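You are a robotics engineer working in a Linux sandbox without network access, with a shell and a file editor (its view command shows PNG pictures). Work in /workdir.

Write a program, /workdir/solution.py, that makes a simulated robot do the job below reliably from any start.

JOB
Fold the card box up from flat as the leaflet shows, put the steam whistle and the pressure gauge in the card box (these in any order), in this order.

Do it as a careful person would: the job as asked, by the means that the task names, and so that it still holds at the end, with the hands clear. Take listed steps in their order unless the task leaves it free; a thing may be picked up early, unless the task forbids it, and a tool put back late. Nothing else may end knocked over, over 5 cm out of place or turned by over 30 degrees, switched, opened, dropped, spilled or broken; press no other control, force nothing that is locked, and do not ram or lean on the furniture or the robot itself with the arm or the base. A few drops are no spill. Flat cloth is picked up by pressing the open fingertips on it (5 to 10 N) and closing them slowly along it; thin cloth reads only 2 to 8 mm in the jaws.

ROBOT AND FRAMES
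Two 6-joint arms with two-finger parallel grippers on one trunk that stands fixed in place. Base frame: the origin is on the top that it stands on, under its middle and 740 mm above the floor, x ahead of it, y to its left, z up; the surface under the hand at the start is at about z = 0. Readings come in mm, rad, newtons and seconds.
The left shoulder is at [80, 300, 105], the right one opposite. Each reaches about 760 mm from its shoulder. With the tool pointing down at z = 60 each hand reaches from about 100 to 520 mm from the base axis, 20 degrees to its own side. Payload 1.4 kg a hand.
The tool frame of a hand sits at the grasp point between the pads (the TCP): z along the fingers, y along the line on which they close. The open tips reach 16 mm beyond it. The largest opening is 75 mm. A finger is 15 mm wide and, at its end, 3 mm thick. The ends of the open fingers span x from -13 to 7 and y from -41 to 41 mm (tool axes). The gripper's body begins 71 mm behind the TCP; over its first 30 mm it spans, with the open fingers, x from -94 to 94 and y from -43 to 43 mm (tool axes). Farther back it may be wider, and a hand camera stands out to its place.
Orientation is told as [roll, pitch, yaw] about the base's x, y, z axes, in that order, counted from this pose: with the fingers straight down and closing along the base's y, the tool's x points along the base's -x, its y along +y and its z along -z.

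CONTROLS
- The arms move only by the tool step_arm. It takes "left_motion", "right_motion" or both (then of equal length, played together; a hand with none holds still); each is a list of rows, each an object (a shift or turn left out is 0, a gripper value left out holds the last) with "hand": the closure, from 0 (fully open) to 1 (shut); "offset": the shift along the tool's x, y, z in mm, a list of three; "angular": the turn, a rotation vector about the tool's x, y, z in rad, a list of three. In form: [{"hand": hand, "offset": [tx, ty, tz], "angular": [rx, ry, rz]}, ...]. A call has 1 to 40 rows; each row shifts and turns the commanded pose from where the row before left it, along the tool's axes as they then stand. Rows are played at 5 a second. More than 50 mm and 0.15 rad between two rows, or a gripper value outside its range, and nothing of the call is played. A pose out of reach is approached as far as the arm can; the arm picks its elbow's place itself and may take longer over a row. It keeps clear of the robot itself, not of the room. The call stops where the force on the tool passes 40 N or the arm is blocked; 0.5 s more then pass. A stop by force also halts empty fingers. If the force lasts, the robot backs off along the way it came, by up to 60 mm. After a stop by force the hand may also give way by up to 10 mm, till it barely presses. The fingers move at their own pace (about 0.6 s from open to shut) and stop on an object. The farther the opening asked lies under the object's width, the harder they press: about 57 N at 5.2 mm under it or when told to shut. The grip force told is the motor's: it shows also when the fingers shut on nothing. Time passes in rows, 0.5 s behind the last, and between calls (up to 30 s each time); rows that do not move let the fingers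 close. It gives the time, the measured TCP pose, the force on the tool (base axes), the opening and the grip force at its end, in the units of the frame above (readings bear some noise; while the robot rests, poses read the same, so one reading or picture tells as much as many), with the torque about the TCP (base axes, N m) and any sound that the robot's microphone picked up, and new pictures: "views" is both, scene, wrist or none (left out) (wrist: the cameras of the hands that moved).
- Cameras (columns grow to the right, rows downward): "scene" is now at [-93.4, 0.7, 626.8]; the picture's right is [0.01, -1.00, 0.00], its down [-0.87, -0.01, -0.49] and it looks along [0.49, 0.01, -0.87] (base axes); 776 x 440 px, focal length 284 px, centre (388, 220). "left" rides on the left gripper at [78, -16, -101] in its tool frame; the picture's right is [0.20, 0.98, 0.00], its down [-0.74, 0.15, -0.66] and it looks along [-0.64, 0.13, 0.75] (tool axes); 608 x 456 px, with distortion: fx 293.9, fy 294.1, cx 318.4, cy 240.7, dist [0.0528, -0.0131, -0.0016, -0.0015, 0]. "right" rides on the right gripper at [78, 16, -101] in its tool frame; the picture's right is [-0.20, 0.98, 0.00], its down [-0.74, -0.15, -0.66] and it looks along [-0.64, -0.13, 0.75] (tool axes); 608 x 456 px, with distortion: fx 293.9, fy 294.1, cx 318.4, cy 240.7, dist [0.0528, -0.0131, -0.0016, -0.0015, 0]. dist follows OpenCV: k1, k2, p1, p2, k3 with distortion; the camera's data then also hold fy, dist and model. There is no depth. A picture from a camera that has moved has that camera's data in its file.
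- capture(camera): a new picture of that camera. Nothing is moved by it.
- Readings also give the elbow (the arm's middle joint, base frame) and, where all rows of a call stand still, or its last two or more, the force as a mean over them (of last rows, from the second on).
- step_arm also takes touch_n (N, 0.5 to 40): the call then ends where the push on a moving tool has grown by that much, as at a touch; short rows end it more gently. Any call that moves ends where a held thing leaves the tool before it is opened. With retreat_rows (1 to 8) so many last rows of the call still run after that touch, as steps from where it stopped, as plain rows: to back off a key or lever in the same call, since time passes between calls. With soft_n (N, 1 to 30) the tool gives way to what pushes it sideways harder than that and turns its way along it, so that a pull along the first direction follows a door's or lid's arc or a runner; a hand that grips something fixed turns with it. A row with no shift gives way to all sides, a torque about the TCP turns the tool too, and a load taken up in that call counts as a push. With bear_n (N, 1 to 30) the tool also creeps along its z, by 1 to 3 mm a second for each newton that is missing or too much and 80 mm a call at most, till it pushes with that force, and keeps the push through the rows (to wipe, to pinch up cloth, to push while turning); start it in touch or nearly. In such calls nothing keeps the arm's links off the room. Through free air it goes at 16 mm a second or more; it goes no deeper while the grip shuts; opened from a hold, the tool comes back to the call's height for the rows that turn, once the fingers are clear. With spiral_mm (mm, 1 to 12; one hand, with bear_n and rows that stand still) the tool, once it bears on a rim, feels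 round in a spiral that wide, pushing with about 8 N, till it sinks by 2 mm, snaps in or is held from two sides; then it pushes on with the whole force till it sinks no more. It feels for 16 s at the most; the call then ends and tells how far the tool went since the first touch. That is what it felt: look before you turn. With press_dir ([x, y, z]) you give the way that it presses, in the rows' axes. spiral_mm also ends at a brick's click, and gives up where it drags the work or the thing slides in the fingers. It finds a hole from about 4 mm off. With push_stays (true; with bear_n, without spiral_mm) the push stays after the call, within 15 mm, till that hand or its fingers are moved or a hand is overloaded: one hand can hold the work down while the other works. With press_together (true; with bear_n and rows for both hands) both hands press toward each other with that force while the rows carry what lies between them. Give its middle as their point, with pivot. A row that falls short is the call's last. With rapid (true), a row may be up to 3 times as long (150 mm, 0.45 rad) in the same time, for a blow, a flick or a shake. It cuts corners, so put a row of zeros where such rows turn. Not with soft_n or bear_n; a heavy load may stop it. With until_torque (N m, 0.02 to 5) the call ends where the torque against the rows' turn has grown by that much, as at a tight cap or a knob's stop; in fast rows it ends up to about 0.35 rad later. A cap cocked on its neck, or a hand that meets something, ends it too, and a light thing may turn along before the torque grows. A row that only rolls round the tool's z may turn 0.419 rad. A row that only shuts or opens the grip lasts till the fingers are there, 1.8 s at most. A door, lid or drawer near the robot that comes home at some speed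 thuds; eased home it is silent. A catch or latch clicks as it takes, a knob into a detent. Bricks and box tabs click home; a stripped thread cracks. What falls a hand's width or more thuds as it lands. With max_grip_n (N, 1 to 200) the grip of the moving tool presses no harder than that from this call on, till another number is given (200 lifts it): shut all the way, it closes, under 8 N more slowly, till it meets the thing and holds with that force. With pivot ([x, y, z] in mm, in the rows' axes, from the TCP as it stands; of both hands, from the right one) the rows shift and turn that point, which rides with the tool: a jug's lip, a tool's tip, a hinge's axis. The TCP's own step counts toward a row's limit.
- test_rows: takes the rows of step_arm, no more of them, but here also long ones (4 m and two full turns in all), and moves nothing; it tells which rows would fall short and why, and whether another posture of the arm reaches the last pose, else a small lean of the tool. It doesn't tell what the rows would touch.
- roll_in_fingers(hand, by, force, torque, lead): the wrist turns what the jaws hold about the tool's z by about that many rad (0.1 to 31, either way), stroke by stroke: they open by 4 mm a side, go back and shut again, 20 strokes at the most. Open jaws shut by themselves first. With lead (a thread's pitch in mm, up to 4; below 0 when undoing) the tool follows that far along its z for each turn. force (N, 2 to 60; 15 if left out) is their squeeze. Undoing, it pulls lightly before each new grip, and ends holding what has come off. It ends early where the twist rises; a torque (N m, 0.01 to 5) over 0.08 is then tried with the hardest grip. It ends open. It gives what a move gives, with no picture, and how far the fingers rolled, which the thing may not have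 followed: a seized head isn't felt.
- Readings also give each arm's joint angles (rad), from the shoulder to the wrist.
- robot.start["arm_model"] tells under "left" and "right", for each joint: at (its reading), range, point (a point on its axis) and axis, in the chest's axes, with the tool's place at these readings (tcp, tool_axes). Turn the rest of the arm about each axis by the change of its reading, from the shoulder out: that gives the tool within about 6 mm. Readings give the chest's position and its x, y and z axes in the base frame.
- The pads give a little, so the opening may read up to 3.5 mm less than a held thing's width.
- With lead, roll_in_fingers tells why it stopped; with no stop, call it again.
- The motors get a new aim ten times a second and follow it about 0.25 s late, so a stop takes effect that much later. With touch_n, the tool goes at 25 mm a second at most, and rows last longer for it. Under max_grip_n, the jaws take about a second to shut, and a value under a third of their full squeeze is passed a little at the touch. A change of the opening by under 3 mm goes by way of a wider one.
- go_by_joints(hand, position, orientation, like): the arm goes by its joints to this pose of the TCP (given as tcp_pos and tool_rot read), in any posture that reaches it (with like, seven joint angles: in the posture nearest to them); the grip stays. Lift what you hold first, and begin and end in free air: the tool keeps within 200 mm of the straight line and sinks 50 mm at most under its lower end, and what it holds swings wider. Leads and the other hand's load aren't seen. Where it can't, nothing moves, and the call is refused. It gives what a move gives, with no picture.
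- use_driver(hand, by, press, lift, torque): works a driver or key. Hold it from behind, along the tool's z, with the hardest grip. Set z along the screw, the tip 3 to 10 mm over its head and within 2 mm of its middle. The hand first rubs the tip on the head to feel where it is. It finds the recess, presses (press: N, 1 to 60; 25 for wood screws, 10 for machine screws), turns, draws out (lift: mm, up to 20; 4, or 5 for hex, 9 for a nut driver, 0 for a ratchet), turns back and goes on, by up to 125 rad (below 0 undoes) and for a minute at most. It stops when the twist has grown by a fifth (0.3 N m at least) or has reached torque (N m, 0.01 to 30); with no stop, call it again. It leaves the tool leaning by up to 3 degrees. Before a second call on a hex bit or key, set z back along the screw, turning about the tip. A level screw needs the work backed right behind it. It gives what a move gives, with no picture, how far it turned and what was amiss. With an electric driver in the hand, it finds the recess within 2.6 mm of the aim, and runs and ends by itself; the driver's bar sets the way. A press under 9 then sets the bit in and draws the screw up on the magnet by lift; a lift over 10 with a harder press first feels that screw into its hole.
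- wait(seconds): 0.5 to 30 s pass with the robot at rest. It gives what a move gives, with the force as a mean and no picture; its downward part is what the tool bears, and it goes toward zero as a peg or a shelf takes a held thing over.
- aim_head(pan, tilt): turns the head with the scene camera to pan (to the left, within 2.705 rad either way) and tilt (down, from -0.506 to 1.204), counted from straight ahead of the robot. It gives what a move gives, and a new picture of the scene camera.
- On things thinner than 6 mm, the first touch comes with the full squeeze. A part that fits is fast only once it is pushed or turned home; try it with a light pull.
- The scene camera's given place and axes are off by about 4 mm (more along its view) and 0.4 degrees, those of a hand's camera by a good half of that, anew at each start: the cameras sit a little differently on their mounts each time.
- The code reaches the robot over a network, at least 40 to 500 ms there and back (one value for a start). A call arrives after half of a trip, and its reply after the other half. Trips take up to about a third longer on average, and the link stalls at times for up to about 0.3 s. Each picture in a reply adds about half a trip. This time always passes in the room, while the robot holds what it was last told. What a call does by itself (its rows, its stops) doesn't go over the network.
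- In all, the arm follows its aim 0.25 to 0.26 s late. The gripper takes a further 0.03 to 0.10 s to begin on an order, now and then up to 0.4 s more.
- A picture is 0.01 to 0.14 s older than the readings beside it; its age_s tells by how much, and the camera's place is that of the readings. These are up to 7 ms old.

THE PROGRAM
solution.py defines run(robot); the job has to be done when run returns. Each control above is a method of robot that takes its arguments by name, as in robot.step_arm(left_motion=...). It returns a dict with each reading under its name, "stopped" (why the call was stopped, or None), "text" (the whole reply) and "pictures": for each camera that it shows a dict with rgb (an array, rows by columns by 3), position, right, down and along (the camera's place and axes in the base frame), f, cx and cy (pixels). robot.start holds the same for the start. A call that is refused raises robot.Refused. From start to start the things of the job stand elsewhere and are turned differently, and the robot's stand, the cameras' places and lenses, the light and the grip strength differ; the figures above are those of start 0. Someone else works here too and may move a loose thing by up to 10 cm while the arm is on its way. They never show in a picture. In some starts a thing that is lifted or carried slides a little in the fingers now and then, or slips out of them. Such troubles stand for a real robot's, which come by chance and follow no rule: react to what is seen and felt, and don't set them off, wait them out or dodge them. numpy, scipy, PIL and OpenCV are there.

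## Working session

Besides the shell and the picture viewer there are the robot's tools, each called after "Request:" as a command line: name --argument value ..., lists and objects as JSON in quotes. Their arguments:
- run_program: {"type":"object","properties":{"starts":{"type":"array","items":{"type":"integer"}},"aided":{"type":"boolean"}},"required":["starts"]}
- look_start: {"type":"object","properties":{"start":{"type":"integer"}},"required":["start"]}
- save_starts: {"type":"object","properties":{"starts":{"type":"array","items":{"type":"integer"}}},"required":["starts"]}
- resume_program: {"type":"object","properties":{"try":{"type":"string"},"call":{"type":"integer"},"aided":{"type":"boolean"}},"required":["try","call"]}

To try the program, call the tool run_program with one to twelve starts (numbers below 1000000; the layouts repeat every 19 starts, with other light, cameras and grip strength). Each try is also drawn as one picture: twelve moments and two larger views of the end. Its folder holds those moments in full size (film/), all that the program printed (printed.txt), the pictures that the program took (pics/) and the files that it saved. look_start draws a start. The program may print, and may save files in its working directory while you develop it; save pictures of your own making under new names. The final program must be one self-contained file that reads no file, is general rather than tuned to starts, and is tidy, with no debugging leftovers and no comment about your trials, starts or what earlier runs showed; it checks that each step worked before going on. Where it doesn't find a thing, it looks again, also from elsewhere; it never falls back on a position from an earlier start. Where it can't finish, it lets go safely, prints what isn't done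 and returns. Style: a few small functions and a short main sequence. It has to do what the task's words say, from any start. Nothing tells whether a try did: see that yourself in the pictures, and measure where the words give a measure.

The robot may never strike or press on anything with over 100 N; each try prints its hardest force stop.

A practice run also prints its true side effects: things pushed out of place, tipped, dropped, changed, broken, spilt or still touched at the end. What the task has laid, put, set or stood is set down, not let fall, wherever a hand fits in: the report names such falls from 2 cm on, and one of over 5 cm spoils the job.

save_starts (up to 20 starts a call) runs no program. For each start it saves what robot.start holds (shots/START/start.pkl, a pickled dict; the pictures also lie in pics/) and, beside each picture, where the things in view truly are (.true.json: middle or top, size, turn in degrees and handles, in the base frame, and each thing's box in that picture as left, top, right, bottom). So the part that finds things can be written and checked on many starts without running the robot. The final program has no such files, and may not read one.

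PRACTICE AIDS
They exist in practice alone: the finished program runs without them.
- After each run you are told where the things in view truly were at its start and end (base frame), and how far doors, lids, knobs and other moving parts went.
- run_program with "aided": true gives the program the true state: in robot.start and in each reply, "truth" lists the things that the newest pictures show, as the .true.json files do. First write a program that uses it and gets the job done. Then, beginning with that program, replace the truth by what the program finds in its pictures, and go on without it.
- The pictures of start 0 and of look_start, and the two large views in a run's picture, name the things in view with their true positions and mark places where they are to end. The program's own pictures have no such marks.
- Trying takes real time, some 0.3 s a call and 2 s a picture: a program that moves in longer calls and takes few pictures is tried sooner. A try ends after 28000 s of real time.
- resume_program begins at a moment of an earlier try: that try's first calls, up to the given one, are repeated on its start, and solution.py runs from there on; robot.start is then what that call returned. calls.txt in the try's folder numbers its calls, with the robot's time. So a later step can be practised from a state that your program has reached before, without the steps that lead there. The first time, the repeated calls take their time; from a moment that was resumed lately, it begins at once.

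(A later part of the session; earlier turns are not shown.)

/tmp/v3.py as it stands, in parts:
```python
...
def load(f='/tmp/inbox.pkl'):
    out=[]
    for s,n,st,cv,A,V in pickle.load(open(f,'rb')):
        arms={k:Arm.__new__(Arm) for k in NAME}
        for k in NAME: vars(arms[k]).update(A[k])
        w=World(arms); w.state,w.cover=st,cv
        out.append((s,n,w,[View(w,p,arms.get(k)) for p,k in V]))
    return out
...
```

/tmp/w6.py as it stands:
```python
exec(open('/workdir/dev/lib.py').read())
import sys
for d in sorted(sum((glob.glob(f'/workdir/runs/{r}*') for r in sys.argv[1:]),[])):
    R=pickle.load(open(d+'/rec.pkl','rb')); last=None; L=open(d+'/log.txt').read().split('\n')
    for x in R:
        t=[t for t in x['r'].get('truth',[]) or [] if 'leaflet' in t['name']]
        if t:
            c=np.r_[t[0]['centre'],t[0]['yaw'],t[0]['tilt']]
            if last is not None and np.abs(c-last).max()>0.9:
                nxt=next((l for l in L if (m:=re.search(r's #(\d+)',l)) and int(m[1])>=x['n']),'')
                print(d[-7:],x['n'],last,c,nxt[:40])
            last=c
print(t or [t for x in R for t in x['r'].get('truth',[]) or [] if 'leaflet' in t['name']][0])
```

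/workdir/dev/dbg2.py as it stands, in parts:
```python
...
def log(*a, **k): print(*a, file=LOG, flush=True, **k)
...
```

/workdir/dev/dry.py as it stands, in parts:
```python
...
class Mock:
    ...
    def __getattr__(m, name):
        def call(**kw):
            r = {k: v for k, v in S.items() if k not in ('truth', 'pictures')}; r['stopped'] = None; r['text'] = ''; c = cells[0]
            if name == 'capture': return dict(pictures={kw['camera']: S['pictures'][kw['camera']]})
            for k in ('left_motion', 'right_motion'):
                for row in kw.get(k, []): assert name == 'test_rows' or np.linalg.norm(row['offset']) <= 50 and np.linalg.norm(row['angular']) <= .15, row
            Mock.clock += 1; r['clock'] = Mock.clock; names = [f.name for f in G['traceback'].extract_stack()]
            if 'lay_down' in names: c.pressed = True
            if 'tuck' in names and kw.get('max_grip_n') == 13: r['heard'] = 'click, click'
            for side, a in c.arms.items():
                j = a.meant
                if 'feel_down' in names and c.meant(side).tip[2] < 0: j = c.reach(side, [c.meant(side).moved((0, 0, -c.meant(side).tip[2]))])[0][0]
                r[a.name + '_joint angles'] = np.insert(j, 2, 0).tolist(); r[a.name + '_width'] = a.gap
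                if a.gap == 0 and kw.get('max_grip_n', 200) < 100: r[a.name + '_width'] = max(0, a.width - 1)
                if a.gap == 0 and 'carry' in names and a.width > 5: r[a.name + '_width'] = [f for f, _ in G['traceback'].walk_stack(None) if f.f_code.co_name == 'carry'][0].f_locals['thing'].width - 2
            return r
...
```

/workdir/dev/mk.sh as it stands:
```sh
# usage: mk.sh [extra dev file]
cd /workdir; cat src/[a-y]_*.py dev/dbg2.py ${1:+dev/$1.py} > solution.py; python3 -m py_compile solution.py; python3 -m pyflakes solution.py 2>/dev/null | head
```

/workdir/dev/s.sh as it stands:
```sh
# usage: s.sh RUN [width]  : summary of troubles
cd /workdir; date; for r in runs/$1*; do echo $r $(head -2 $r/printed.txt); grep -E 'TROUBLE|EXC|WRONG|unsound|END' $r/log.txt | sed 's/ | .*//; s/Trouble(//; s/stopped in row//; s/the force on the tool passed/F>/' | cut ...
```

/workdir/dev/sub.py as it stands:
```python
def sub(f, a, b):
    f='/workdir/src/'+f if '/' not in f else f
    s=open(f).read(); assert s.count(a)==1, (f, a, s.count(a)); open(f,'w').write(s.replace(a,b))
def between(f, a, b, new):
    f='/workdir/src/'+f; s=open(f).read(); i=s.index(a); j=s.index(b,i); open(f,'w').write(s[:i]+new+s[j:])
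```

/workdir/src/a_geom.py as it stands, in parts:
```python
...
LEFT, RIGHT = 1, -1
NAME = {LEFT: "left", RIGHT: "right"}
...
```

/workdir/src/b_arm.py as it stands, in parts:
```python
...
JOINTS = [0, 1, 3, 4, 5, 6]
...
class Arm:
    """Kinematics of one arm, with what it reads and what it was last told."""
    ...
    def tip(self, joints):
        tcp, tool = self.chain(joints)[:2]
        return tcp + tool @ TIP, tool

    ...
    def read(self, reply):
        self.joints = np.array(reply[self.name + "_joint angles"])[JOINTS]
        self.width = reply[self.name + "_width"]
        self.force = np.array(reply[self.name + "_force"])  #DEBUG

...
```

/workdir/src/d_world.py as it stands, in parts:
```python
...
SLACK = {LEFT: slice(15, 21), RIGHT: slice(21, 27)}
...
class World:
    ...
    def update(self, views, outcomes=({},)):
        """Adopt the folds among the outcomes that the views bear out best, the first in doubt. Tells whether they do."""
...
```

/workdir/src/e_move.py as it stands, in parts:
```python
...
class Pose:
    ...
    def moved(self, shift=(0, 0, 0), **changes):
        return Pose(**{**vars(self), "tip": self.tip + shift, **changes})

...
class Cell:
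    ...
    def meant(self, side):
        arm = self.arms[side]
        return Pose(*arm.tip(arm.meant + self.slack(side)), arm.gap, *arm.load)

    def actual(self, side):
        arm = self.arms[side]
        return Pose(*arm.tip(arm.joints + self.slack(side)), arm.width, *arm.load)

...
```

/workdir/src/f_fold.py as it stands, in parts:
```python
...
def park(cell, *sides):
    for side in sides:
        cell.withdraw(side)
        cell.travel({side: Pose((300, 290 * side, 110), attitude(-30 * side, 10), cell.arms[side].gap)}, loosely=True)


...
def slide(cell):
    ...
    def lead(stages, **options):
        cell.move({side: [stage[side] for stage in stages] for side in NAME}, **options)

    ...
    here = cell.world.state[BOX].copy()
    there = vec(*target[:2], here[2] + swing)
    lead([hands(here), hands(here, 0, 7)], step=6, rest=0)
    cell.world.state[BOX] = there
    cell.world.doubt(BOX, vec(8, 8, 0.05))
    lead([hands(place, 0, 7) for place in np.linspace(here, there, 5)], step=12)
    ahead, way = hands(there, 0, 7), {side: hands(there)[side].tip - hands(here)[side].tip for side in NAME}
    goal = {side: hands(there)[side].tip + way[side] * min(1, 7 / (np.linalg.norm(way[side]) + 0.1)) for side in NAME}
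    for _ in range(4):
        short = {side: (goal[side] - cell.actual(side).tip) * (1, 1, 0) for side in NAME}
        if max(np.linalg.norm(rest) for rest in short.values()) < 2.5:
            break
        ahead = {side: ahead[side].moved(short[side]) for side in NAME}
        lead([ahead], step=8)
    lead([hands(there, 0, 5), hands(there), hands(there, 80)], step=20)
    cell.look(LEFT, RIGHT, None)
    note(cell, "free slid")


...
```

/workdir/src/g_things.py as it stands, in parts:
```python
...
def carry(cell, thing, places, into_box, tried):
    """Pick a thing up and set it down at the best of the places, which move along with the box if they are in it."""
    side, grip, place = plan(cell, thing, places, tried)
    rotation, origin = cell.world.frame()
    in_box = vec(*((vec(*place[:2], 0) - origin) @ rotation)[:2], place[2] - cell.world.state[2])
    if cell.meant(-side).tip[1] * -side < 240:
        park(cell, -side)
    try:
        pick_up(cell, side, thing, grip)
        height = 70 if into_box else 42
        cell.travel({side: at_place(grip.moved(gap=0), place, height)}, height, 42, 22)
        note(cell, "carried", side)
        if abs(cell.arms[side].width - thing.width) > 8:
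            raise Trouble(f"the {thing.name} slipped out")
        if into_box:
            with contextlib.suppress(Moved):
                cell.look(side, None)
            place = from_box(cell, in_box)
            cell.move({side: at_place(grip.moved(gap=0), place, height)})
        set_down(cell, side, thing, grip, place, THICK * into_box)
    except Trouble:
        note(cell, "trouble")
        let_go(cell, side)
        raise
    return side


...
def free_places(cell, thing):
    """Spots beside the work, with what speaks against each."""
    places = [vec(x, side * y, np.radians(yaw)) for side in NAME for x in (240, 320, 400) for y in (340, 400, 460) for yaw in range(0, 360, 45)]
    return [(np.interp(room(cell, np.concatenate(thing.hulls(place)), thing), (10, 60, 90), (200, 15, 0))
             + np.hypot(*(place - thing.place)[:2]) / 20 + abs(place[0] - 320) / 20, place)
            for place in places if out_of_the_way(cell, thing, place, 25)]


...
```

View /tmp/a.png

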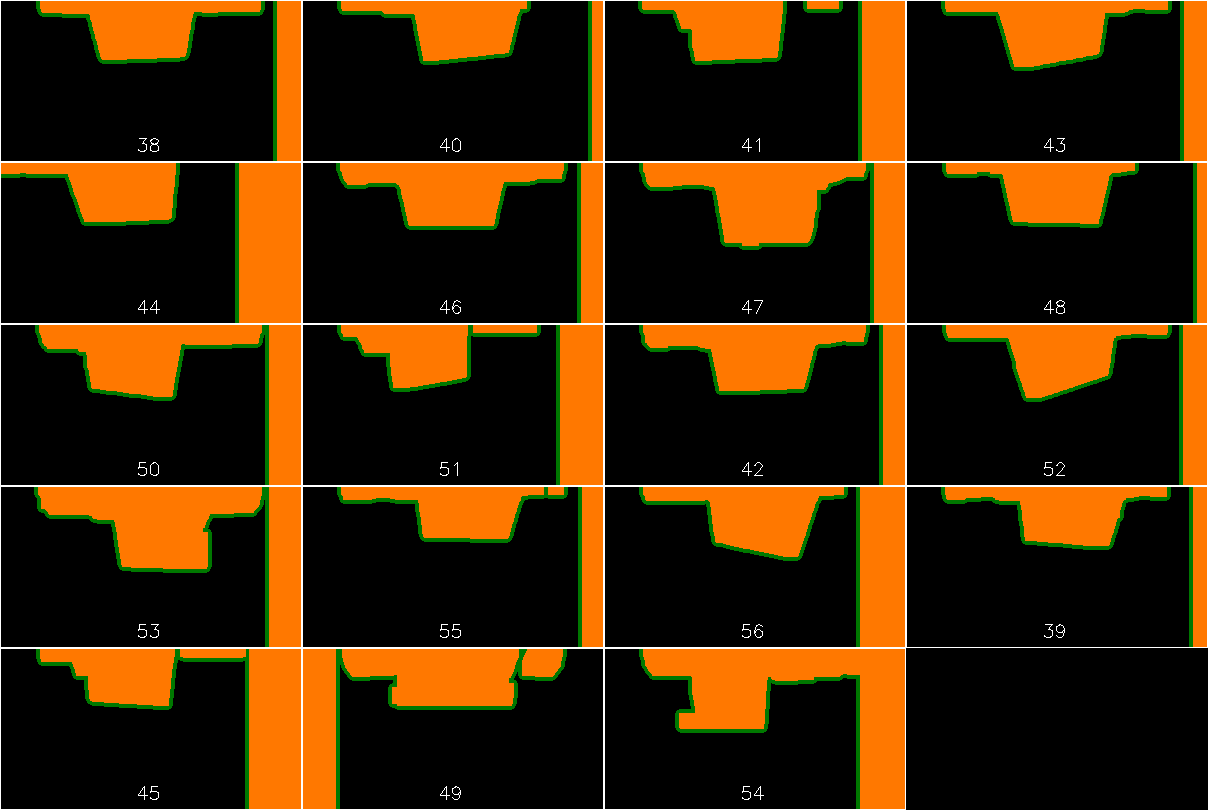

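```bash
cd /workdir; sed -i 's/for y in (340, 400, 460)/for y in (340, 390, 440)/' src/g_things.py; sh dev/mk.sh; seq 19 37 | xargs -P2 -I{} sh -c 'python3 dev/dry.py {} | sed "s/\] [0-9]*s #[0-9]* *$//; s/ lines;.*calls//; s/ \+/ /g; s/\[plan//" | tr "\n" ";" | cut -c1-260; echo'
```

```text
19 76 15 s;  31 left h90 p0 g75 [288. 0. 3.1];  28 right h50 p15 g75 [237. 0. -0.4];

20 82 19 s;  16 left h-90 p0 g75 [320. 340. 1.6];  25 left h-90 p15 g75 [288. 0. 0.];  29 right h-130 p15 g75 [237. 0. 2.7];

21 88 23 s;  7 left h-90 p0 g75 [320. 340. 1.6];  13 right h-50 p15 g75 [ 400. -390. 0.8];  25 left h-90 p15 g75 [288. 0. 0.];  30 right h-130 p15 g75 [237. 0. 2.7];

22 82 22 s;  7 right h-130 p0 g75 [ 320. -340. 2.4];  27 left h90 p15 g75 [288. 0. 3.1];  28 right h-130 p15 g75 [237. 0. 2.7];

24 76 15 s;  44 left h-90 p0 g75 [288. 0. 0.];  30 right h50 p15 g75 [237. 0. -0.4];

23 83 18 s;  11 left h90 p0 g75 [320. 340. 4.7];  25 left h90 p15 g75 [288. 1.5 3.2];  28 right h-130 p15 g75 [237. -1.5 2.8];

26 82 18 s;  19 right h-50 p0 g75 [ 320. -340. 0.8];  26 left h90 p15 g75 [288. 0. 3.1];  30 right h-130 p15 g75 [237. 0. 2.7];

25 88 21 s;  25 left h-90 p0 g75 [400. 390. 2.4];  18 right h130 p15 g75 [ 320. -340. 3.9];  31 left h-90 p15 g75 [236. 0. 0.];  33 right h130 p15 g75 [287. 0. 0.4];

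28 76 14 s;  39 left h-90 p28 g75 [221.7 0. 0. ];  31 right h-130 p28 g75 [272.7 0. 2.7];

27 82 18 s;  14 left h90 p0 g75 [320. 340. 4.7];  25 left h90 p15 g75 [288. 0. 3.1];  28 right h-130 p15 g75 [237. 0. 2.7];

29 82 18 s;  10 left h-90 p15 g75 [320. 340. 1.6];  25 left h-90 p15 g75 [288. 0. 0.];  28 right h-130 p15 g75 [237. 0. 2.7];

30 82 18 s;  9 right h-90 p0 g75 [ 320. -340. 1.6];  25 right h-90 p15 g75 [288. 0. 3.1];  29 left h-50 p15 g75 [237. 0. 0.4];

32 82 17 s;  18 right h-130 p0 g75 [ 320. -340. 2.4];  26 left h-90 p15 g75 [288. 0. 0.];  28 right h-130 p15 g75 [237. 0. 2.7];

31 88 19 s;  13 left h90 p15 g75 [320. 340. 4.7];  48 right h130 p28 g75 [ 320. -340. 3.9];  25 left h90 p15 g75 [288. 0. 3.1];  30 right h50 p15 g75 [237. 0. -0.4];

33 82 17 s;  14 right h50 p0 g75 [ 320. -340. 5.5];  54 left h-90 p15 g75 [288. 0.6 0. ];  28 right h50 p15 g75 [237. -0.6 -0.4];

34 82 19 s;  34 right h-50 p0 g75 [ 320. -390. 0.];  35 left h90 p28 g75 [270. 0. 3.1];  31 right h50 p15 g75 [219. 0. -0.4];

35 82 16 s;  13 right h50 p15 g75 [ 320. -340. 5.5];  34 left h-90 p28 g75 [278.5 0. 0. ];  28 right h50 p15 g75 [227.5 0. -0.4];

36 88 21 s;  11 left h90 p0 g75 [320. 340. 4.7];  16 right h50 p0 g75 [ 320. -340. 5.5];  25 left h90 p15 g75 [288. 0. 3.1];  28 right h50 p15 g75 [237. 0. -0.4];

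37 88 22 s;  10 left h-90 p0 g75 [320. 340. 1.6];  16 right h-50 p0 g75 [ 320. -340. 0.8];  25 left h-90 p15 g75 [288. 0. 0.];  30 right h-130 p15 g75 [237. 0. 2.7];
```

```bash
cd /workdir; cat > dev/shift.py <<'E'


_ready, _finish = ready_end, finish_end
def ready_end(cell, side):
    if side == LEFT: cell.work_place += (0, 55, 0.14); log('SHIFT')
    _ready(cell, side)
def finish_end(cell, side):
    cell.work_place += (0, -55, -0.14) if side == LEFT else (0, -52, 0); log('SHIFT')
    _finish(cell, side)
E
sh dev/mk.sh shift
```

```text
(no output)
```

Request:
run_program --starts '[39,53,45]' --aided true

```text
start 39: the program ran to its end; ended at 1250 s after 630 calls; force stops 1, the hardest at 40 N; side effects: none; picture: runs/050_start39/film.png
truly, at the start (base frame, mm): card box middle [372.0, -99.0, 2.0], turned -112.0 degrees; steam whistle middle [199.0, 165.0, 14.0], turned 126.0 degrees; card box inside top [376.0, -101.0, 3.0], turned -112.0 degrees; pressure gauge middle [307.0, -394.0, 12.0], turned 142.0 degrees; card box right back ear middle [407.0, -239.0, 2.0], turned to 0.0 degrees (shut 90.0, open 0.0); card box right inner wall middle [308.0, -259.0, 2.0], turned to 0.0 degrees (shut 90.0, open 0.0); card box right wall top middle [318.0, -234.0, 2.0], turned to 0.0 degrees (shut 90.0, open 0.0); card box right outer wall middle [328.0, -208.0, 2.0], turned to 0.0 degrees (shut 90.0, open 0.0); card box back wall middle [452.0, -131.0, 2.0], turned to -0.0 degrees (shut 90.0, open 0.0); card box right front ear middle [250.0, -176.0, 2.0], turned to 0.0 degrees (shut 90.0, open 0.0); card box left inner wall middle [436.0, 60.0, 2.0], turned to 0.0 degrees (shut 90.0, open 0.0); card box front wall middle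 [293.0, -67.0, 2.0], turned to 0.0 degrees (shut 90.0, open 0.0); card box left wall top middle [426.0, 35.0, 2.0], turned to 0.0 degrees (shut 90.0, open 0.0); card box left front ear middle [337.0, 41.0, 2.0], turned to 0.0 degrees (shut 90.0, open 0.0); box leaflet middle [609.0, -69.0, 133.0], turned -95.0 degrees; card box left outer wall middle [416.0, 10.0, 2.0], turned to 0.0 degrees (shut 90.0, open 0.0)
truly, at the end (base frame, mm): card box middle [267.0, -35.0, 1.0], turned -90.0 degrees; steam whistle middle [297.0, -33.0, 17.0], turned 0.0 degrees; card box inside top [271.0, -35.0, 3.0], turned -90.0 degrees; pressure gauge middle [248.0, -27.0, 14.0], turned 157.0 degrees; card box right wall top middle [266.0, -125.0, 49.0], turned to 92.5 degrees (shut 90.0, open 0.0); card box right back ear middle [301.0, -125.0, 25.0], turned to 89.5 degrees (shut 90.0, open 0.0); card box right outer wall middle [266.0, -128.0, 26.0], turned to 89.4 degrees (shut 90.0, open 0.0); card box right inner wall middle [266.0, -121.0, 26.0], turned to 86.6 degrees (shut 90.0, open 0.0); card box right front ear middle [231.0, -125.0, 25.0], turned to 89.5 degrees (shut 90.0, open 0.0); card box left wall top middle [267.0, 55.0, 50.0], turned to 88.2 degrees (shut 90.0, open 0.0); card box left outer wall middle [267.0, 59.0, 26.0], turned to 89.4 degrees (shut 90.0, open 0.0); card box left back ear middle [302.0, 55.0, 25.0], turned to 89.5 degrees (shut 90.0, open 0.0); card box left inner wall middle [267.0, 52.0, 26.0], turned to 90.9 degrees (shut 90.0, open 0.0); card box back wall middle [329.0, -35.0, 26.0], turned to 88.5 degrees (shut 90.0, open 0.0); card box front wall middle [205.0, -34.0, 26.0], turned to 89.4 degrees (shut 90.0, open 0.0); box leaflet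 middle [609.0, -69.0, 133.0], turned -95.0 degrees
truly, parts that move: card box right back ear turns from 90 (shut) to 0 (open) degrees: 0 at the start, -78.1 to 157.3 on the way, 89.5 at the end; card box right inner wall turns from 90 (shut) to 0 (open) degrees: 0 at the start, -0.3 to 111.3 on the way, 86.6 at the end; card box right wall top turns from 90 (shut) to 0 (open) degrees: 0 at the start, -0.1 to 98.7 on the way, 92.5 at the end; card box right outer wall turns from 90 (shut) to 0 (open) degrees: 0 at the start, -0.2 to 90.6 on the way, 89.4 at the end; card box back wall turns from 90 (shut) to 0 (open) degrees: -0 at the start, -0 to 160.8 on the way, 88.5 at the end; card box right front ear turns from 90 (shut) to 0 (open) degrees: 0 at the start, -77.6 to 163.9 on the way, 89.5 at the end; card box left inner wall turns from 90 (shut) to 0 (open) degrees: 0 at the start, -0.1 to 111.1 on the way, 90.9 at the end; card box front wall turns from 90 (shut) to 0 (open) degrees: 0 at the start, 0 to 160.7 on the way, 89.4 at the end

start 53: the program ran to its end; ended at 962 s after 589 calls; force stops 0; side effects: none; picture: runs/050_start53/film.png
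truly, at the start (base frame, mm): card box middle [233.0, 8.0, 2.0], turned 107.0 degrees; steam whistle middle [365.0, 311.0, 14.0], turned -45.0 degrees; card box inside top [229.0, 7.0, 3.0], turned 107.0 degrees; pressure gauge middle [310.0, -278.0, 12.0], turned -6.0 degrees; card box left inner wall middle [283.0, -156.0, 2.0], turned to 0.0 degrees (shut 90.0, open 0.0); box leaflet middle [488.0, -70.0, 133.0], turned -92.0 degrees; card box left wall top middle [275.0, -130.0, 2.0], turned to 0.0 degrees (shut 90.0, open 0.0); card box left front ear middle [347.0, -79.0, 2.0], turned to 0.0 degrees (shut 90.0, open 0.0); card box left outer wall middle [267.0, -104.0, 2.0], turned to 0.0 degrees (shut 90.0, open 0.0); card box right front ear middle [280.0, 145.0, 2.0], turned to 0.0 degrees (shut 90.0, open 0.0); card box left back ear middle [186.0, -128.0, 2.0], turned to 0.0 degrees (shut 90.0, open 0.0); card box right inner wall middle [183.0, 173.0, 2.0], turned to 0.0 degrees (shut 90.0, open 0.0); card box right wall top middle [191.0, 147.0, 2.0], turned to 0.0 degrees (shut 90.0, open 0.0); card box right outer wall middle [199.0, 121.0, 2.0], turned to 0.0 degrees (shut 90.0, open 0.0); card box front wall middle [315.0, 33.0, 2.0], turned to 0.0 degrees (shut 90.0, open 0.0); card box back wall middle [151.0, -17.0, 2.0], turned to 0.0 degrees (shut 90.0, open 0.0)
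truly, at the end (base frame, mm): card box middle [254.0, -39.0, 1.0], turned 89.0 degrees; steam whistle middle [227.0, -41.0, 17.0], turned 179.0 degrees; card box inside top [250.0, -39.0, 3.0], turned 89.0 degrees; pressure gauge middle [276.0, -47.0, 14.0], turned -23.0 degrees; card box left wall top middle [253.0, -129.0, 49.0], turned to 93.3 degrees (shut 90.0, open 0.0); card box left outer wall middle [253.0, -133.0, 26.0], turned to 89.4 degrees (shut 90.0, open 0.0); card box left inner wall middle [253.0, -125.0, 25.0], turned to 85.8 degrees (shut 90.0, open 0.0); card box left back ear middle [218.0, -129.0, 25.0], turned to 89.5 degrees (shut 90.0, open 0.0); card box right wall top middle [255.0, 51.0, 50.0], turned to 89.0 degrees (shut 90.0, open 0.0); card box right outer wall middle [255.0, 55.0, 26.0], turned to 89.4 degrees (shut 90.0, open 0.0); card box right inner wall middle [255.0, 47.0, 26.0], turned to 90.2 degrees (shut 90.0, open 0.0); card box front wall middle [316.0, -40.0, 26.0], turned to 88.8 degrees (shut 90.0, open 0.0); box leaflet middle [488.0, -70.0, 133.0], turned -92.0 degrees; card box back wall middle [192.0, -38.0, 26.0], turned to 89.2 degrees (shut 90.0, open 0.0)
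truly, parts that move: card box left inner wall turns from 90 (shut) to 0 (open) degrees: 0 at the start, 0 to 110.8 on the way, 85.8 at the end; card box left wall top turns from 90 (shut) to 0 (open) degrees: 0 at the start, -0.8 to 98.7 on the way, 93.3 at the end; card box left front ear turns from 90 (shut) to 0 (open) degrees: 0 at the start, -74.3 to 162.2 on the way, 89.5 at the end; card box left outer wall turns from 90 (shut) to 0 (open) degrees: 0 at the start, -0.2 to 90.6 on the way, 89.4 at the end; card box right front ear turns from 90 (shut) to 0 (open) degrees: 0 at the start, -74.3 to 170.4 on the way, 89.5 at the end; card box left back ear turns from 90 (shut) to 0 (open) degrees: 0 at the start, -75.8 to 162 on the way, 89.5 at the end; card box right inner wall turns from 90 (shut) to 0 (open) degrees: 0 at the start, -0.2 to 111.1 on the way, 90.2 at the end; card box right wall top turns from 90 (shut) to 0 (open) degrees: 0 at the start, 0 to 98.1 on the way, 89 at the end

start 45: the program ran to its end; ended at 1132 s after 649 calls; force stops 0; side effects: none; picture: runs/050_start45/film.png
truly, at the start (base frame, mm): card box middle [302.0, 149.0, 2.0], turned 120.0 degrees; steam whistle middle [466.0, 448.0, 14.0], turned -116.0 degrees; card box inside top [298.0, 147.0, 3.0], turned 120.0 degrees; pressure gauge middle [217.0, -71.0, 12.0], turned 55.0 degrees; card box right front ear middle [316.0, 293.0, 2.0], turned to 0.0 degrees (shut 90.0, open 0.0); card box front wall middle [376.0, 192.0, 2.0], turned to 0.0 degrees (shut 90.0, open 0.0); card box right outer wall middle [243.0, 251.0, 2.0], turned to 0.0 degrees (shut 90.0, open 0.0); card box right wall top middle [229.0, 274.0, 2.0], turned to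 0.0 degrees (shut 90.0, open 0.0); card box right inner wall middle [215.0, 298.0, 2.0], turned to 0.0 degrees (shut 90.0, open 0.0); card box left front ear middle [434.0, 91.0, 2.0], turned to 0.0 degrees (shut 90.0, open 0.0); card box right back ear middle [170.0, 208.0, 2.0], turned to 0.0 degrees (shut 90.0, open 0.0); card box left outer wall middle [361.0, 48.0, 2.0], turned to 0.0 degrees (shut 90.0, open 0.0); box leaflet middle [618.0, 121.0, 133.0], turned -93.0 degrees; card box back wall middle [228.0, 106.0, 2.0], turned to 0.0 degrees (shut 90.0, open 0.0); card box left wall top middle [375.0, 24.0, 2.0], turned to 0.0 degrees (shut 90.0, open 0.0); card box left inner wall middle [388.0, 1.0, 2.0], turned to 0.0 degrees (shut 90.0, open 0.0)
truly, at the end (base frame, mm): card box middle [260.0, -43.0, 1.0], turned 89.0 degrees; steam whistle middle [239.0, -17.0, 17.0], turned 8.0 degrees; card box inside top [256.0, -43.0, 3.0], turned 89.0 degrees; pressure gauge middle [280.0, -60.0, 14.0], turned -156.0 degrees; card box left wall top middle [259.0, -133.0, 49.0], turned to 93.3 degrees (shut 90.0, open 0.0); card box left outer wall middle [259.0, -136.0, 26.0], turned to 89.4 degrees (shut 90.0, open 0.0); card box left inner wall middle [259.0, -129.0, 25.0], turned to 85.9 degrees (shut 90.0, open 0.0); card box right wall top middle [261.0, 48.0, 49.0], turned to 92.8 degrees (shut 90.0, open 0.0); card box front wall middle [321.0, -43.0, 26.0], turned to 90.8 degrees (shut 90.0, open 0.0); card box right outer wall middle [261.0, 51.0, 26.0], turned to 89.4 degrees (shut 90.0, open 0.0); card box right front ear middle [295.0, 47.0, 24.0], turned to 89.5 degrees (shut 90.0, open 0.0); card box right inner wall middle [261.0, 44.0, 26.0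], turned to 86.3 degrees (shut 90.0, open 0.0); card box back wall middle [198.0, -42.0, 26.0], turned to 90.6 degrees (shut 90.0, open 0.0); box leaflet middle [618.0, 121.0, 133.0], turned -93.0 degrees
truly, parts that move: card box right front ear turns from 90 (shut) to 0 (open) degrees: 0 at the start, -78.1 to 163.5 on the way, 89.5 at the end; card box front wall turns from 90 (shut) to 0 (open) degrees: 0 at the start, 0 to 160.9 on the way, 90.8 at the end; card box right outer wall turns from 90 (shut) to 0 (open) degrees: 0 at the start, -0.2 to 90.8 on the way, 89.4 at the end; card box right wall top turns from 90 (shut) to 0 (open) degrees: 0 at the start, -0.1 to 98.5 on the way, 92.8 at the end; card box right inner wall turns from 90 (shut) to 0 (open) degrees: 0 at the start, 0 to 111.1 on the way, 86.3 at the end; card box left front ear turns from 90 (shut) to 0 (open) degrees: 0 at the start, -78.1 to 159.7 on the way, 89.5 at the end; card box right back ear turns from 90 (shut) to 0 (open) degrees: 0 at the start, -78.9 to 166.9 on the way, 89.5 at the end; card box left outer wall turns from 90 (shut) to 0 (open) degrees: 0 at the start, -0.2 to 90.6 on the way, 89.4 at the end
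```

```bash
cd /workdir; sh dev/s.sh 050 130 6; python3 /tmp/w6.py 050 | head -3; for s in 39 45; do grep -A4 SHIFT runs/050_start$s/log.txt | grep -E 'slid|SHIFT' | sed 's/ W=.*G=[-0-9,]*//; s/ W=[-0-9,]*//' | cut -c1-170; done; sed -n '/MARK folded/,$p' runs/050_start45/log.txt | sed 's/| [NFeoti][^|]*box=/box=/' | cut -c1-150
```

```text
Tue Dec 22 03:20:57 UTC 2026
runs/050_start39
[TROUBLE ' 4 (right hand): F> i slide>lead>move] 525s #255
[TROUBLE ' 3 (left hand): the arm was blocked (hand on so slide>lead>move] 813s #415
[free END] 1249s #630
runs/050_start45
[TROUBLE Moved('the box has moved') slide>look] 122s #80
[TROUBLE 'the steam whistle is gone') pick_up>come_above] 974s #571
[TROUBLE 'the steam whistle is gone') carry>pick_up>come_above] 979s #573
[TROUBLE 'row 37 (row 37: the arm would meet the other arm; short by 14 travel>move>play] 1041s #597
[TROUBLE 'row 37 (row 37: the arm would meet the other arm; short by 14 carry>travel>move] 1060s #610
[free END] 1132s #649
runs/050_start53
[TROUBLE ' 3 (left hand): the arm was blocked (hand on so slide>lead>move] 633s #406
[free END] 962s #589
[{'name': 'box leaflet', 'centre': [488.0, -70.0, 133.0], 'size': [420.0, 193.0, 265.0], 'yaw': -92.0, 'tilt': 0, 'foot_top_z': [0.0, 265.0]}]
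SHIFT
[TROUBLE Trouble('stopped in row 4 (right hand): the force on the tool passed i slide>lead>move] 525s #255 | N=85 F=86 enl=-39 efl=-40 enr=88 efr=87 ir=11 box=262,41,2,-8
[free slid] 559s #279 | N=85 F=86 enl=-39 efl=-40 enr=88 efr=87 ir=11 box=264,48,2,-88,0 ERR 
SHIFT
[TROUBLE Trouble('stopped in row 3 (left hand): the arm was blocked (hand on so slide>lead>move] 813s #415 | N=85 F=85 enl=88 efl=90 enr=82 efr=85 il=12 ir=11 box=265,7,2
SHIFT
[free slid] 1002s #504 | N=91 F=91 enr=82 efr=81 ol=89 tl=88 il=91 ir=11 box=264,-41,2,-90,0 ERR enr:+7 efr:+10 il:+13
SHIFT
[free slid] 497s #302 | N=83 F=84 enl=-39 efl=-39 enr=86 efr=87 ir=11 box=260,46,2,90,0 ERR 
[free slid] 518s #319 | N=83 F=84 enl=-39 efl=-39 enr=86 efr=87 ir=11 box=261,52,2,91,0 ERR 
[free slid] 537s #336 | N=83 F=84 enl=-39 efl=-39 enr=86 efr=87 ir=11 box=261,53,2,92,0 ERR 
[free slid] 556s #353 | N=83 F=84 enl=-39 efl=-39 enr=86 efr=87 ir=11 box=261,54,2,92,0 ERR 
SHIFT
[free slid] 708s #444 | N=84 F=84 enl=89 efl=89 enr=85 efr=87 il=12 ir=11 box=262,8,2,90,0 ERR 
SHIFT
[free slid] 844s #514 | N=91 F=91 enr=85 efr=86 ol=89 tl=93 il=86 ir=11 box=261,-40,2,90,0 G=328,-346,12,44,0 ERR enr:+6
MARK folded 562 948s
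[find istle [0.08] [316. 509.] 330] 948s #563 box=260,-44,2,89,0 W=466,448,14,-116,0 G=328,-346,12,44,0
[find istle [0.04] [402. 396.] 320] 948s #563 box=260,-44,2,89,0 W=466,448,14,-116,0 G=328,-346,12,44,0
[find istle [0.35, 0.09, 0.12] [475. 448.] 240] 956s #567 box=260,-44,2,89,0 W=466,448,14,-116,0 G=328,-346,12,44,0
[find istle [0.35, 0.0, 0.04] [474. 447.] 242] 956s #567 box=260,-44,2,89,0 W=466,448,14,-116,0 G=328,-346,12,44,0
[plan 31 left h90 p15 g75 [287.4 -49.5   3.1]] 956s #567 box=260,-44,2,89,0 W=466,448,14,-116,0 G=328,-346,12,44,0
[find istle [0.88] [478. 445.] 243] 970s #569 box=260,-44,2,89,0 W=466,448,14,-116,0 G=328,-346,12,44,0
[find istle [0.35] [403. 505.] 243] 974s #571 box=260,-44,2,89,0 W=391,507,14,-117,0 G=328,-346,12,44,0
[TROUBLE Trouble('the steam whistle is gone') pick_up>come_above] 974s #571 box=260,-44,2,89,0 W=391,507,14,-117,0 G=328,-346,12,44,0
[TROUBLE Trouble('the steam whistle is gone') carry>pick_up>come_above] 979s #573 box=260,-44,2,89,0 W=391,507,14,-117,0 G=328,-346,12,44,0
[find istle [0.09] [ 341. -319.] 114] 986s #577 box=260,-44,2,89,0 W=391,507,14,-117,0 G=328,-346,12,44,0
[find istle [0.03] [378. 435.] 251] 986s #577 box=260,-44,2,89,0 W=391,507,14,-117,0 G=328,-346,12,44,0
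[find istle [0.12, 0.09, 0.13] [ 327. -372.] 36] 994s #581 box=260,-44,2,89,0 W=391,507,14,-117,0 G=328,-346,12,44,0
[find istle [0.07, 0.0, 0.02] [478. 455.] 132] 994s #581 box=260,-44,2,89,0 W=391,507,14,-117,0 G=328,-346,12,44,0
[find istle [0.79, 0.09, 0.12] [394. 511.] 242] 1004s #585 box=260,-44,2,89,0 W=391,507,14,-117,0 G=328,-346,12,44,0
[plan 43 left h-90 p0 g75 [235.5 -48.   -0. ]] 1004s #585 box=260,-44,2,89,0 W=391,507,14,-117,0 G=328,-346,12,44,0
[find istle [0.68] [399. 506.] 243] 1015s #587 box=260,-44,2,89,0 W=391,507,14,-117,0 G=328,-346,12,44,0
[find istle [0.75] [399. 506.] 242] 1018s #589 box=260,-44,2,89,0 W=391,507,14,-117,0 G=328,-346,12,44,0
[felt 1.9 at 6] 1027s #594 | l (125,557,-1) e(-0,0,8) F(0,-0,6) w=75 box=260,-44,2,89,0 W=391,507,14,-117,0 G=328,-346,12,44,0
[gripped] 1031s #595 | l (126,557,3) e(0,0,1) F(0,0,1) w=27 box=260,-44,2,89,0 W=390,506,14,-118,3 G=328,-346,12,44,0
[STOP row 37 (row 37: the arm would meet the other arm; short by 14.0 mm and] 1041s #597 | l (-22,12,66) e(4,12,-6) F(-1,2,-2) w=27 box=260,-44,2,89,0
[TROUBLE Trouble('row 37 (row 37: the arm would meet the other arm; short by 14 travel>move>play] 1041s #597 box=260,-44,2,89,0 W=241,-33,76,5,4 G=328
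[TROUBLE Trouble('row 37 (row 37: the arm would meet the other arm; short by 14 carry>travel>move] 1060s #610 box=260,-43,1,89,0 W=241,-17,17,10,0 G=3
[find istle [0.79] [241. -21.] 10] 1069s #614 box=260,-43,1,89,0 W=241,-17,17,10,0 G=328,-346,12,44,0
MARK packed 614 1069s
[find gauge [0.74] [ 319. -346.] 48] 1069s #615 box=260,-43,1,89,0 W=241,-17,17,10,0 G=328,-346,12,44,0
[plan 46 right h-50 p0 g75 [285.9 -74.    3.6]] 1069s #617 box=260,-43,1,89,0 W=241,-17,17,10,0 G=328,-346,12,44,0
[find gauge [0.86] [ 319. -348.] 44] 1079s #619 box=260,-43,1,89,0 W=241,-17,17,10,0 G=328,-346,12,44,0
[find gauge [0.85] [ 317. -347.] 45] 1082s #621 box=260,-43,1,89,0 W=241,-17,17,10,0 G=328,-346,12,44,0
[felt -2.3 at 11] 1089s #625 | r (63,-297,-2) e(-0,0,9) F(2,1,10) w=75 box=260,-43,1,89,0 W=241,-17,17,10,0 G=328,-346,12,44,0
[gripped] 1093s #626 | r (64,-297,2) e(-0,1,-0) F(-0,-1,-0) w=50 box=260,-43,1,89,0 W=241,-17,17,10,0 G=328,-347,12,44,0
[carried] 1100s #628 | r (21,-24,69) e(-4,1,-3) F(1,-0,-2) w=50 box=260,-43,1,89,0 W=241,-17,17,10,0 G=278,-65,76,-157,1
[felt -1.6 at 11] 1114s #640 | r (24,-23,3) e(-1,2,9) F(-1,1,9) w=50 box=260,-43,1,89,0 W=239,-17,17,8,0 G=279,-60,15,-156,1
[set down] 1120s #642 | r (24,-22,72) e(-1,3,-0) F(0,0,-0) w=75 box=260,-43,1,89,0 W=239,-17,17,8,0 G=280,-60,14,-156,0
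[find gauge [0.66, 0.05] [286. -71.] 208] 1120s #646 box=260,-43,1,89,0 W=239,-17,17,8,0 G=280,-60,14,-156,0
MARK packed 646 1120s
[free END] 1132s #649 box=260,-43,1,89,0 W=239,-17,17,8,0 G=280,-60,14,-156,0 ERR efr:-8 ir:+9
```

```bash
cd /workdir; cat > /tmp/w12.py <<'E'
exec(open('/workdir/dev/lib.py').read())
import sys
R=pickle.load(open(f'/workdir/runs/{sys.argv[1]}/rec.pkl','rb'))
for x in R[int(sys.argv[2])-1:int(sys.argv[3])]:
    if 'left_joint angles' not in x['r'] or x['name']=='capture': continue
    s=f"{x['n']} "; b=x['true'][1]
    for k in NAME:
        arm=Arm.__new__(Arm); vars(arm).update(x['arms'][k]); j=np.array(x['r'][NAME[k]+'_joint angles'])[JOINTS]+x['state'][SLACK[k]]; tip,tool=arm.tip(j)
        s+=f" | {tip.round()} m{arm.tip(arm.meant+x['state'][SLACK[k]])[0].round()} F{np.round(x['r'][NAME[k]+'_force'])}"
    print(s.replace('.',''),b and (b['centre'],b['yaw']),(x['r']['stopped'] or '')[15:130])
E
python3 /tmp/w12.py 050_start39 246 256; echo; python3 /tmp/w12.py 050_start39 404 416;  echo; python3 /tmp/w12.py 050_start45 304 316
```

```text
247  | [250  38  17] m[249  39  18] F[-1 -1  0] | [245 -52  18] m[246 -51  18] F[-0 -0  1] ([257.0, -8.0, 2.0], -91.0) 
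250  | [248  39   3] m[249  39   3] F[ 1  2 12] | [243 -53   2] m[246 -51   3] F[-0 -1  9] ([257.0, -8.0, 2.0], -91.0) 
251  | [250  93   4] m[250  99   3] F[ 2 -3  4] | [248 -15   1] m[262  10   3] F[-0 -6 10] ([257.0, -8.0, 2.0], -91.0) 
252  | [250 106   4] m[250 112   3] F[ 0 -3  4] | [254  -1   1] m[278  41   3] F[-2 -7 14] ([260.0, 29.0, 2.0], -90.0) 
253  | [250 106   5] m[250 112   3] F[ 1 -1  7] | [254  -0   1] m[289  58   3] F[ -2 -10  17] ([262.0, 40.0, 2.0], -89.0) 
254  | [250 106   4] m[250 112   3] F[ 1 -0  8] | [254   0   1] m[299  75   3] F[ -4 -12  18] ([262.0, 41.0, 2.0], -89.0) 
255  | [251 105   6] m[249 111   3] F[0 0 0] | [249  -5   4] m[309  91   3] F[1 1 0] ([262.0, 41.0, 2.0], -89.0) 4 (right hand): the force on the tool passed its limit at 40 N (the readings are from after the stop); the commande
256  | [251 105   6] m[251 105   6] F[-1  0  0] | [252  -2  75] m[249  -5  81] F[ 0 -1 -1] ([262.0, 41.0, 2.0], -89.0) 

407  | [250  97  15] m[251  99  18] F[-0  1  1] | [257  10  18] m[256  10  18] F[-0  0  1] ([264.0, 51.0, 2.0], -87.0) 
410  | [248 100   3] m[251  99   3] F[ 2  1 10] | [256   8   3] m[256  10   3] F[ 1 -1 12] ([264.0, 51.0, 2.0], -87.0) 
411  | [252  66   3] m[256  45   3] F[-2  7 14] | [257 -39   3] m[256 -45   3] F[1 3 4] ([264.0, 51.0, 2.0], -87.0) 
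412  | [253  53   3] m[261  17   3] F[-1  8 17] | [256 -53   3] m[255 -58   3] F[1 3 5] ([265.0, 19.0, 2.0], -89.0) 
413  | [253  51   3] m[265   2   3] F[-1 12 21] | [254 -52   3] m[254 -57   3] F[1 1 6] ([265.0, 7.0, 2.0], -89.0) 
414  | [253  50   3] m[269 -11   3] F[-1 13 22] | [256 -54   3] m[256 -56   3] F[-0 -0  6] ([265.0, 7.0, 2.0], -89.0) 
415  | [253  53   4] m[273 -23   3] F[ 1 -1  2] | [255 -51   4] m[256 -55   3] F[-0 -0  0] ([265.0, 6.0, 2.0], -89.0) 3 (left hand): the arm was blocked (hand on something outside); the commanded pose is now the measured one
416  | [253  53   5] m[253  53   4] F[ 1 -0  2] | [254 -53  79] m[255 -51  81] F[-0 -0 -2] ([265.0, 7.0, 2.0], -89.0) 

307  | [253  87  18] m[255  87  18] F[ 0 -0  0] | [254  -4  18] m[255  -3  18] F[-0  1  1] ([260.0, 46.0, 2.0], 90.0) 
310  | [252  89   3] m[255  87   3] F[-1  1  8] | [253  -5   3] m[255  -3   3] F[-0 -0 10] ([260.0, 46.0, 2.0], 90.0) 
311  | [252  93   4] m[250  99   3] F[ 1 -4  4] | [253  -3   3] m[262  10   3] F[-2 -3 10] ([260.0, 46.0, 2.0], 90.0) 
312  | [249 106   4] m[244 110   3] F[ 2 -3  4] | [254   3   2] m[276  28   3] F[-1 -6 12] ([260.0, 46.0, 2.0], 90.0) 
313  | [247 106   4] m[243 109   3] F[ 2 -2  5] | [254   3   1] m[288  41   3] F[-4 -7 15] ([260.0, 50.0, 2.0], 91.0) 
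314  | [247 106   3] m[243 109   3] F[ 1 -1  6] | [255   3   2] m[300  54   3] F[-5 -9 15] ([260.0, 51.0, 2.0], 91.0) 
315  | [248 107   4] m[243 108   3] F[1 1 7] | [256   5   2] m[310  66   3] F[ -6 -10  17] ([260.0, 51.0, 2.0], 91.0) 
316  | [251 101  83] m[250  99  83] F[ 0 -0 -0] | [262  10  84] m[262  10  83] F[-0  1 -1] ([261.0, 52.0, 2.0], 91.0) 
```

```bash
cd /workdir; cat > /tmp/e4.py <<'E'
exec(open('/workdir/dev/sub.py').read())
sub('f_fold.py','''    for _ in range(4):
        short = {side: (goal[side] - cell.actual(side).tip) * (1, 1, 0) for side in NAME}
        if max(np.linalg.norm(rest) for rest in short.values()) < 2.5:
            break
        ahead = {side: ahead[side].moved(short[side]) for side in NAME}
        lead([ahead], step=8)
''','''    behind = np.inf
    for _ in range(4):
        short = {side: (goal[side] - cell.actual(side).tip) * (1, 1, 0) for side in NAME}
        before, behind = behind, max(map(np.linalg.norm, short.values()))
        if not 2.5 < behind < before - 1:
            break
        ahead = {side: ahead[side].moved(short[side] * min(1, 22 / behind)) for side in NAME}
        lead([ahead], step=8)
''')
sub('g_things.py','''    if cell.meant(-side).tip[1] * -side < 240:
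        park(cell, -side)
''','''    park(cell, -side)
''')
E
python3 /tmp/e4.py; sh dev/mk.sh; python3 dev/dry.py 25
```

```text
25 88 lines; 267 calls 16 s
   [plan 25 left h-90 p0 g75 [400.  390.    2.4]] 2s #22 
   [plan 18 right h130 p15 g75 [ 320.  -340.     3.9]] 31s #41 
   [plan 31 left h-90 p15 g75 [236.   0.   0.]] 229s #244 
   [plan 33 right h130 p15 g75 [287.    0.    0.4]] 246s #268 
```

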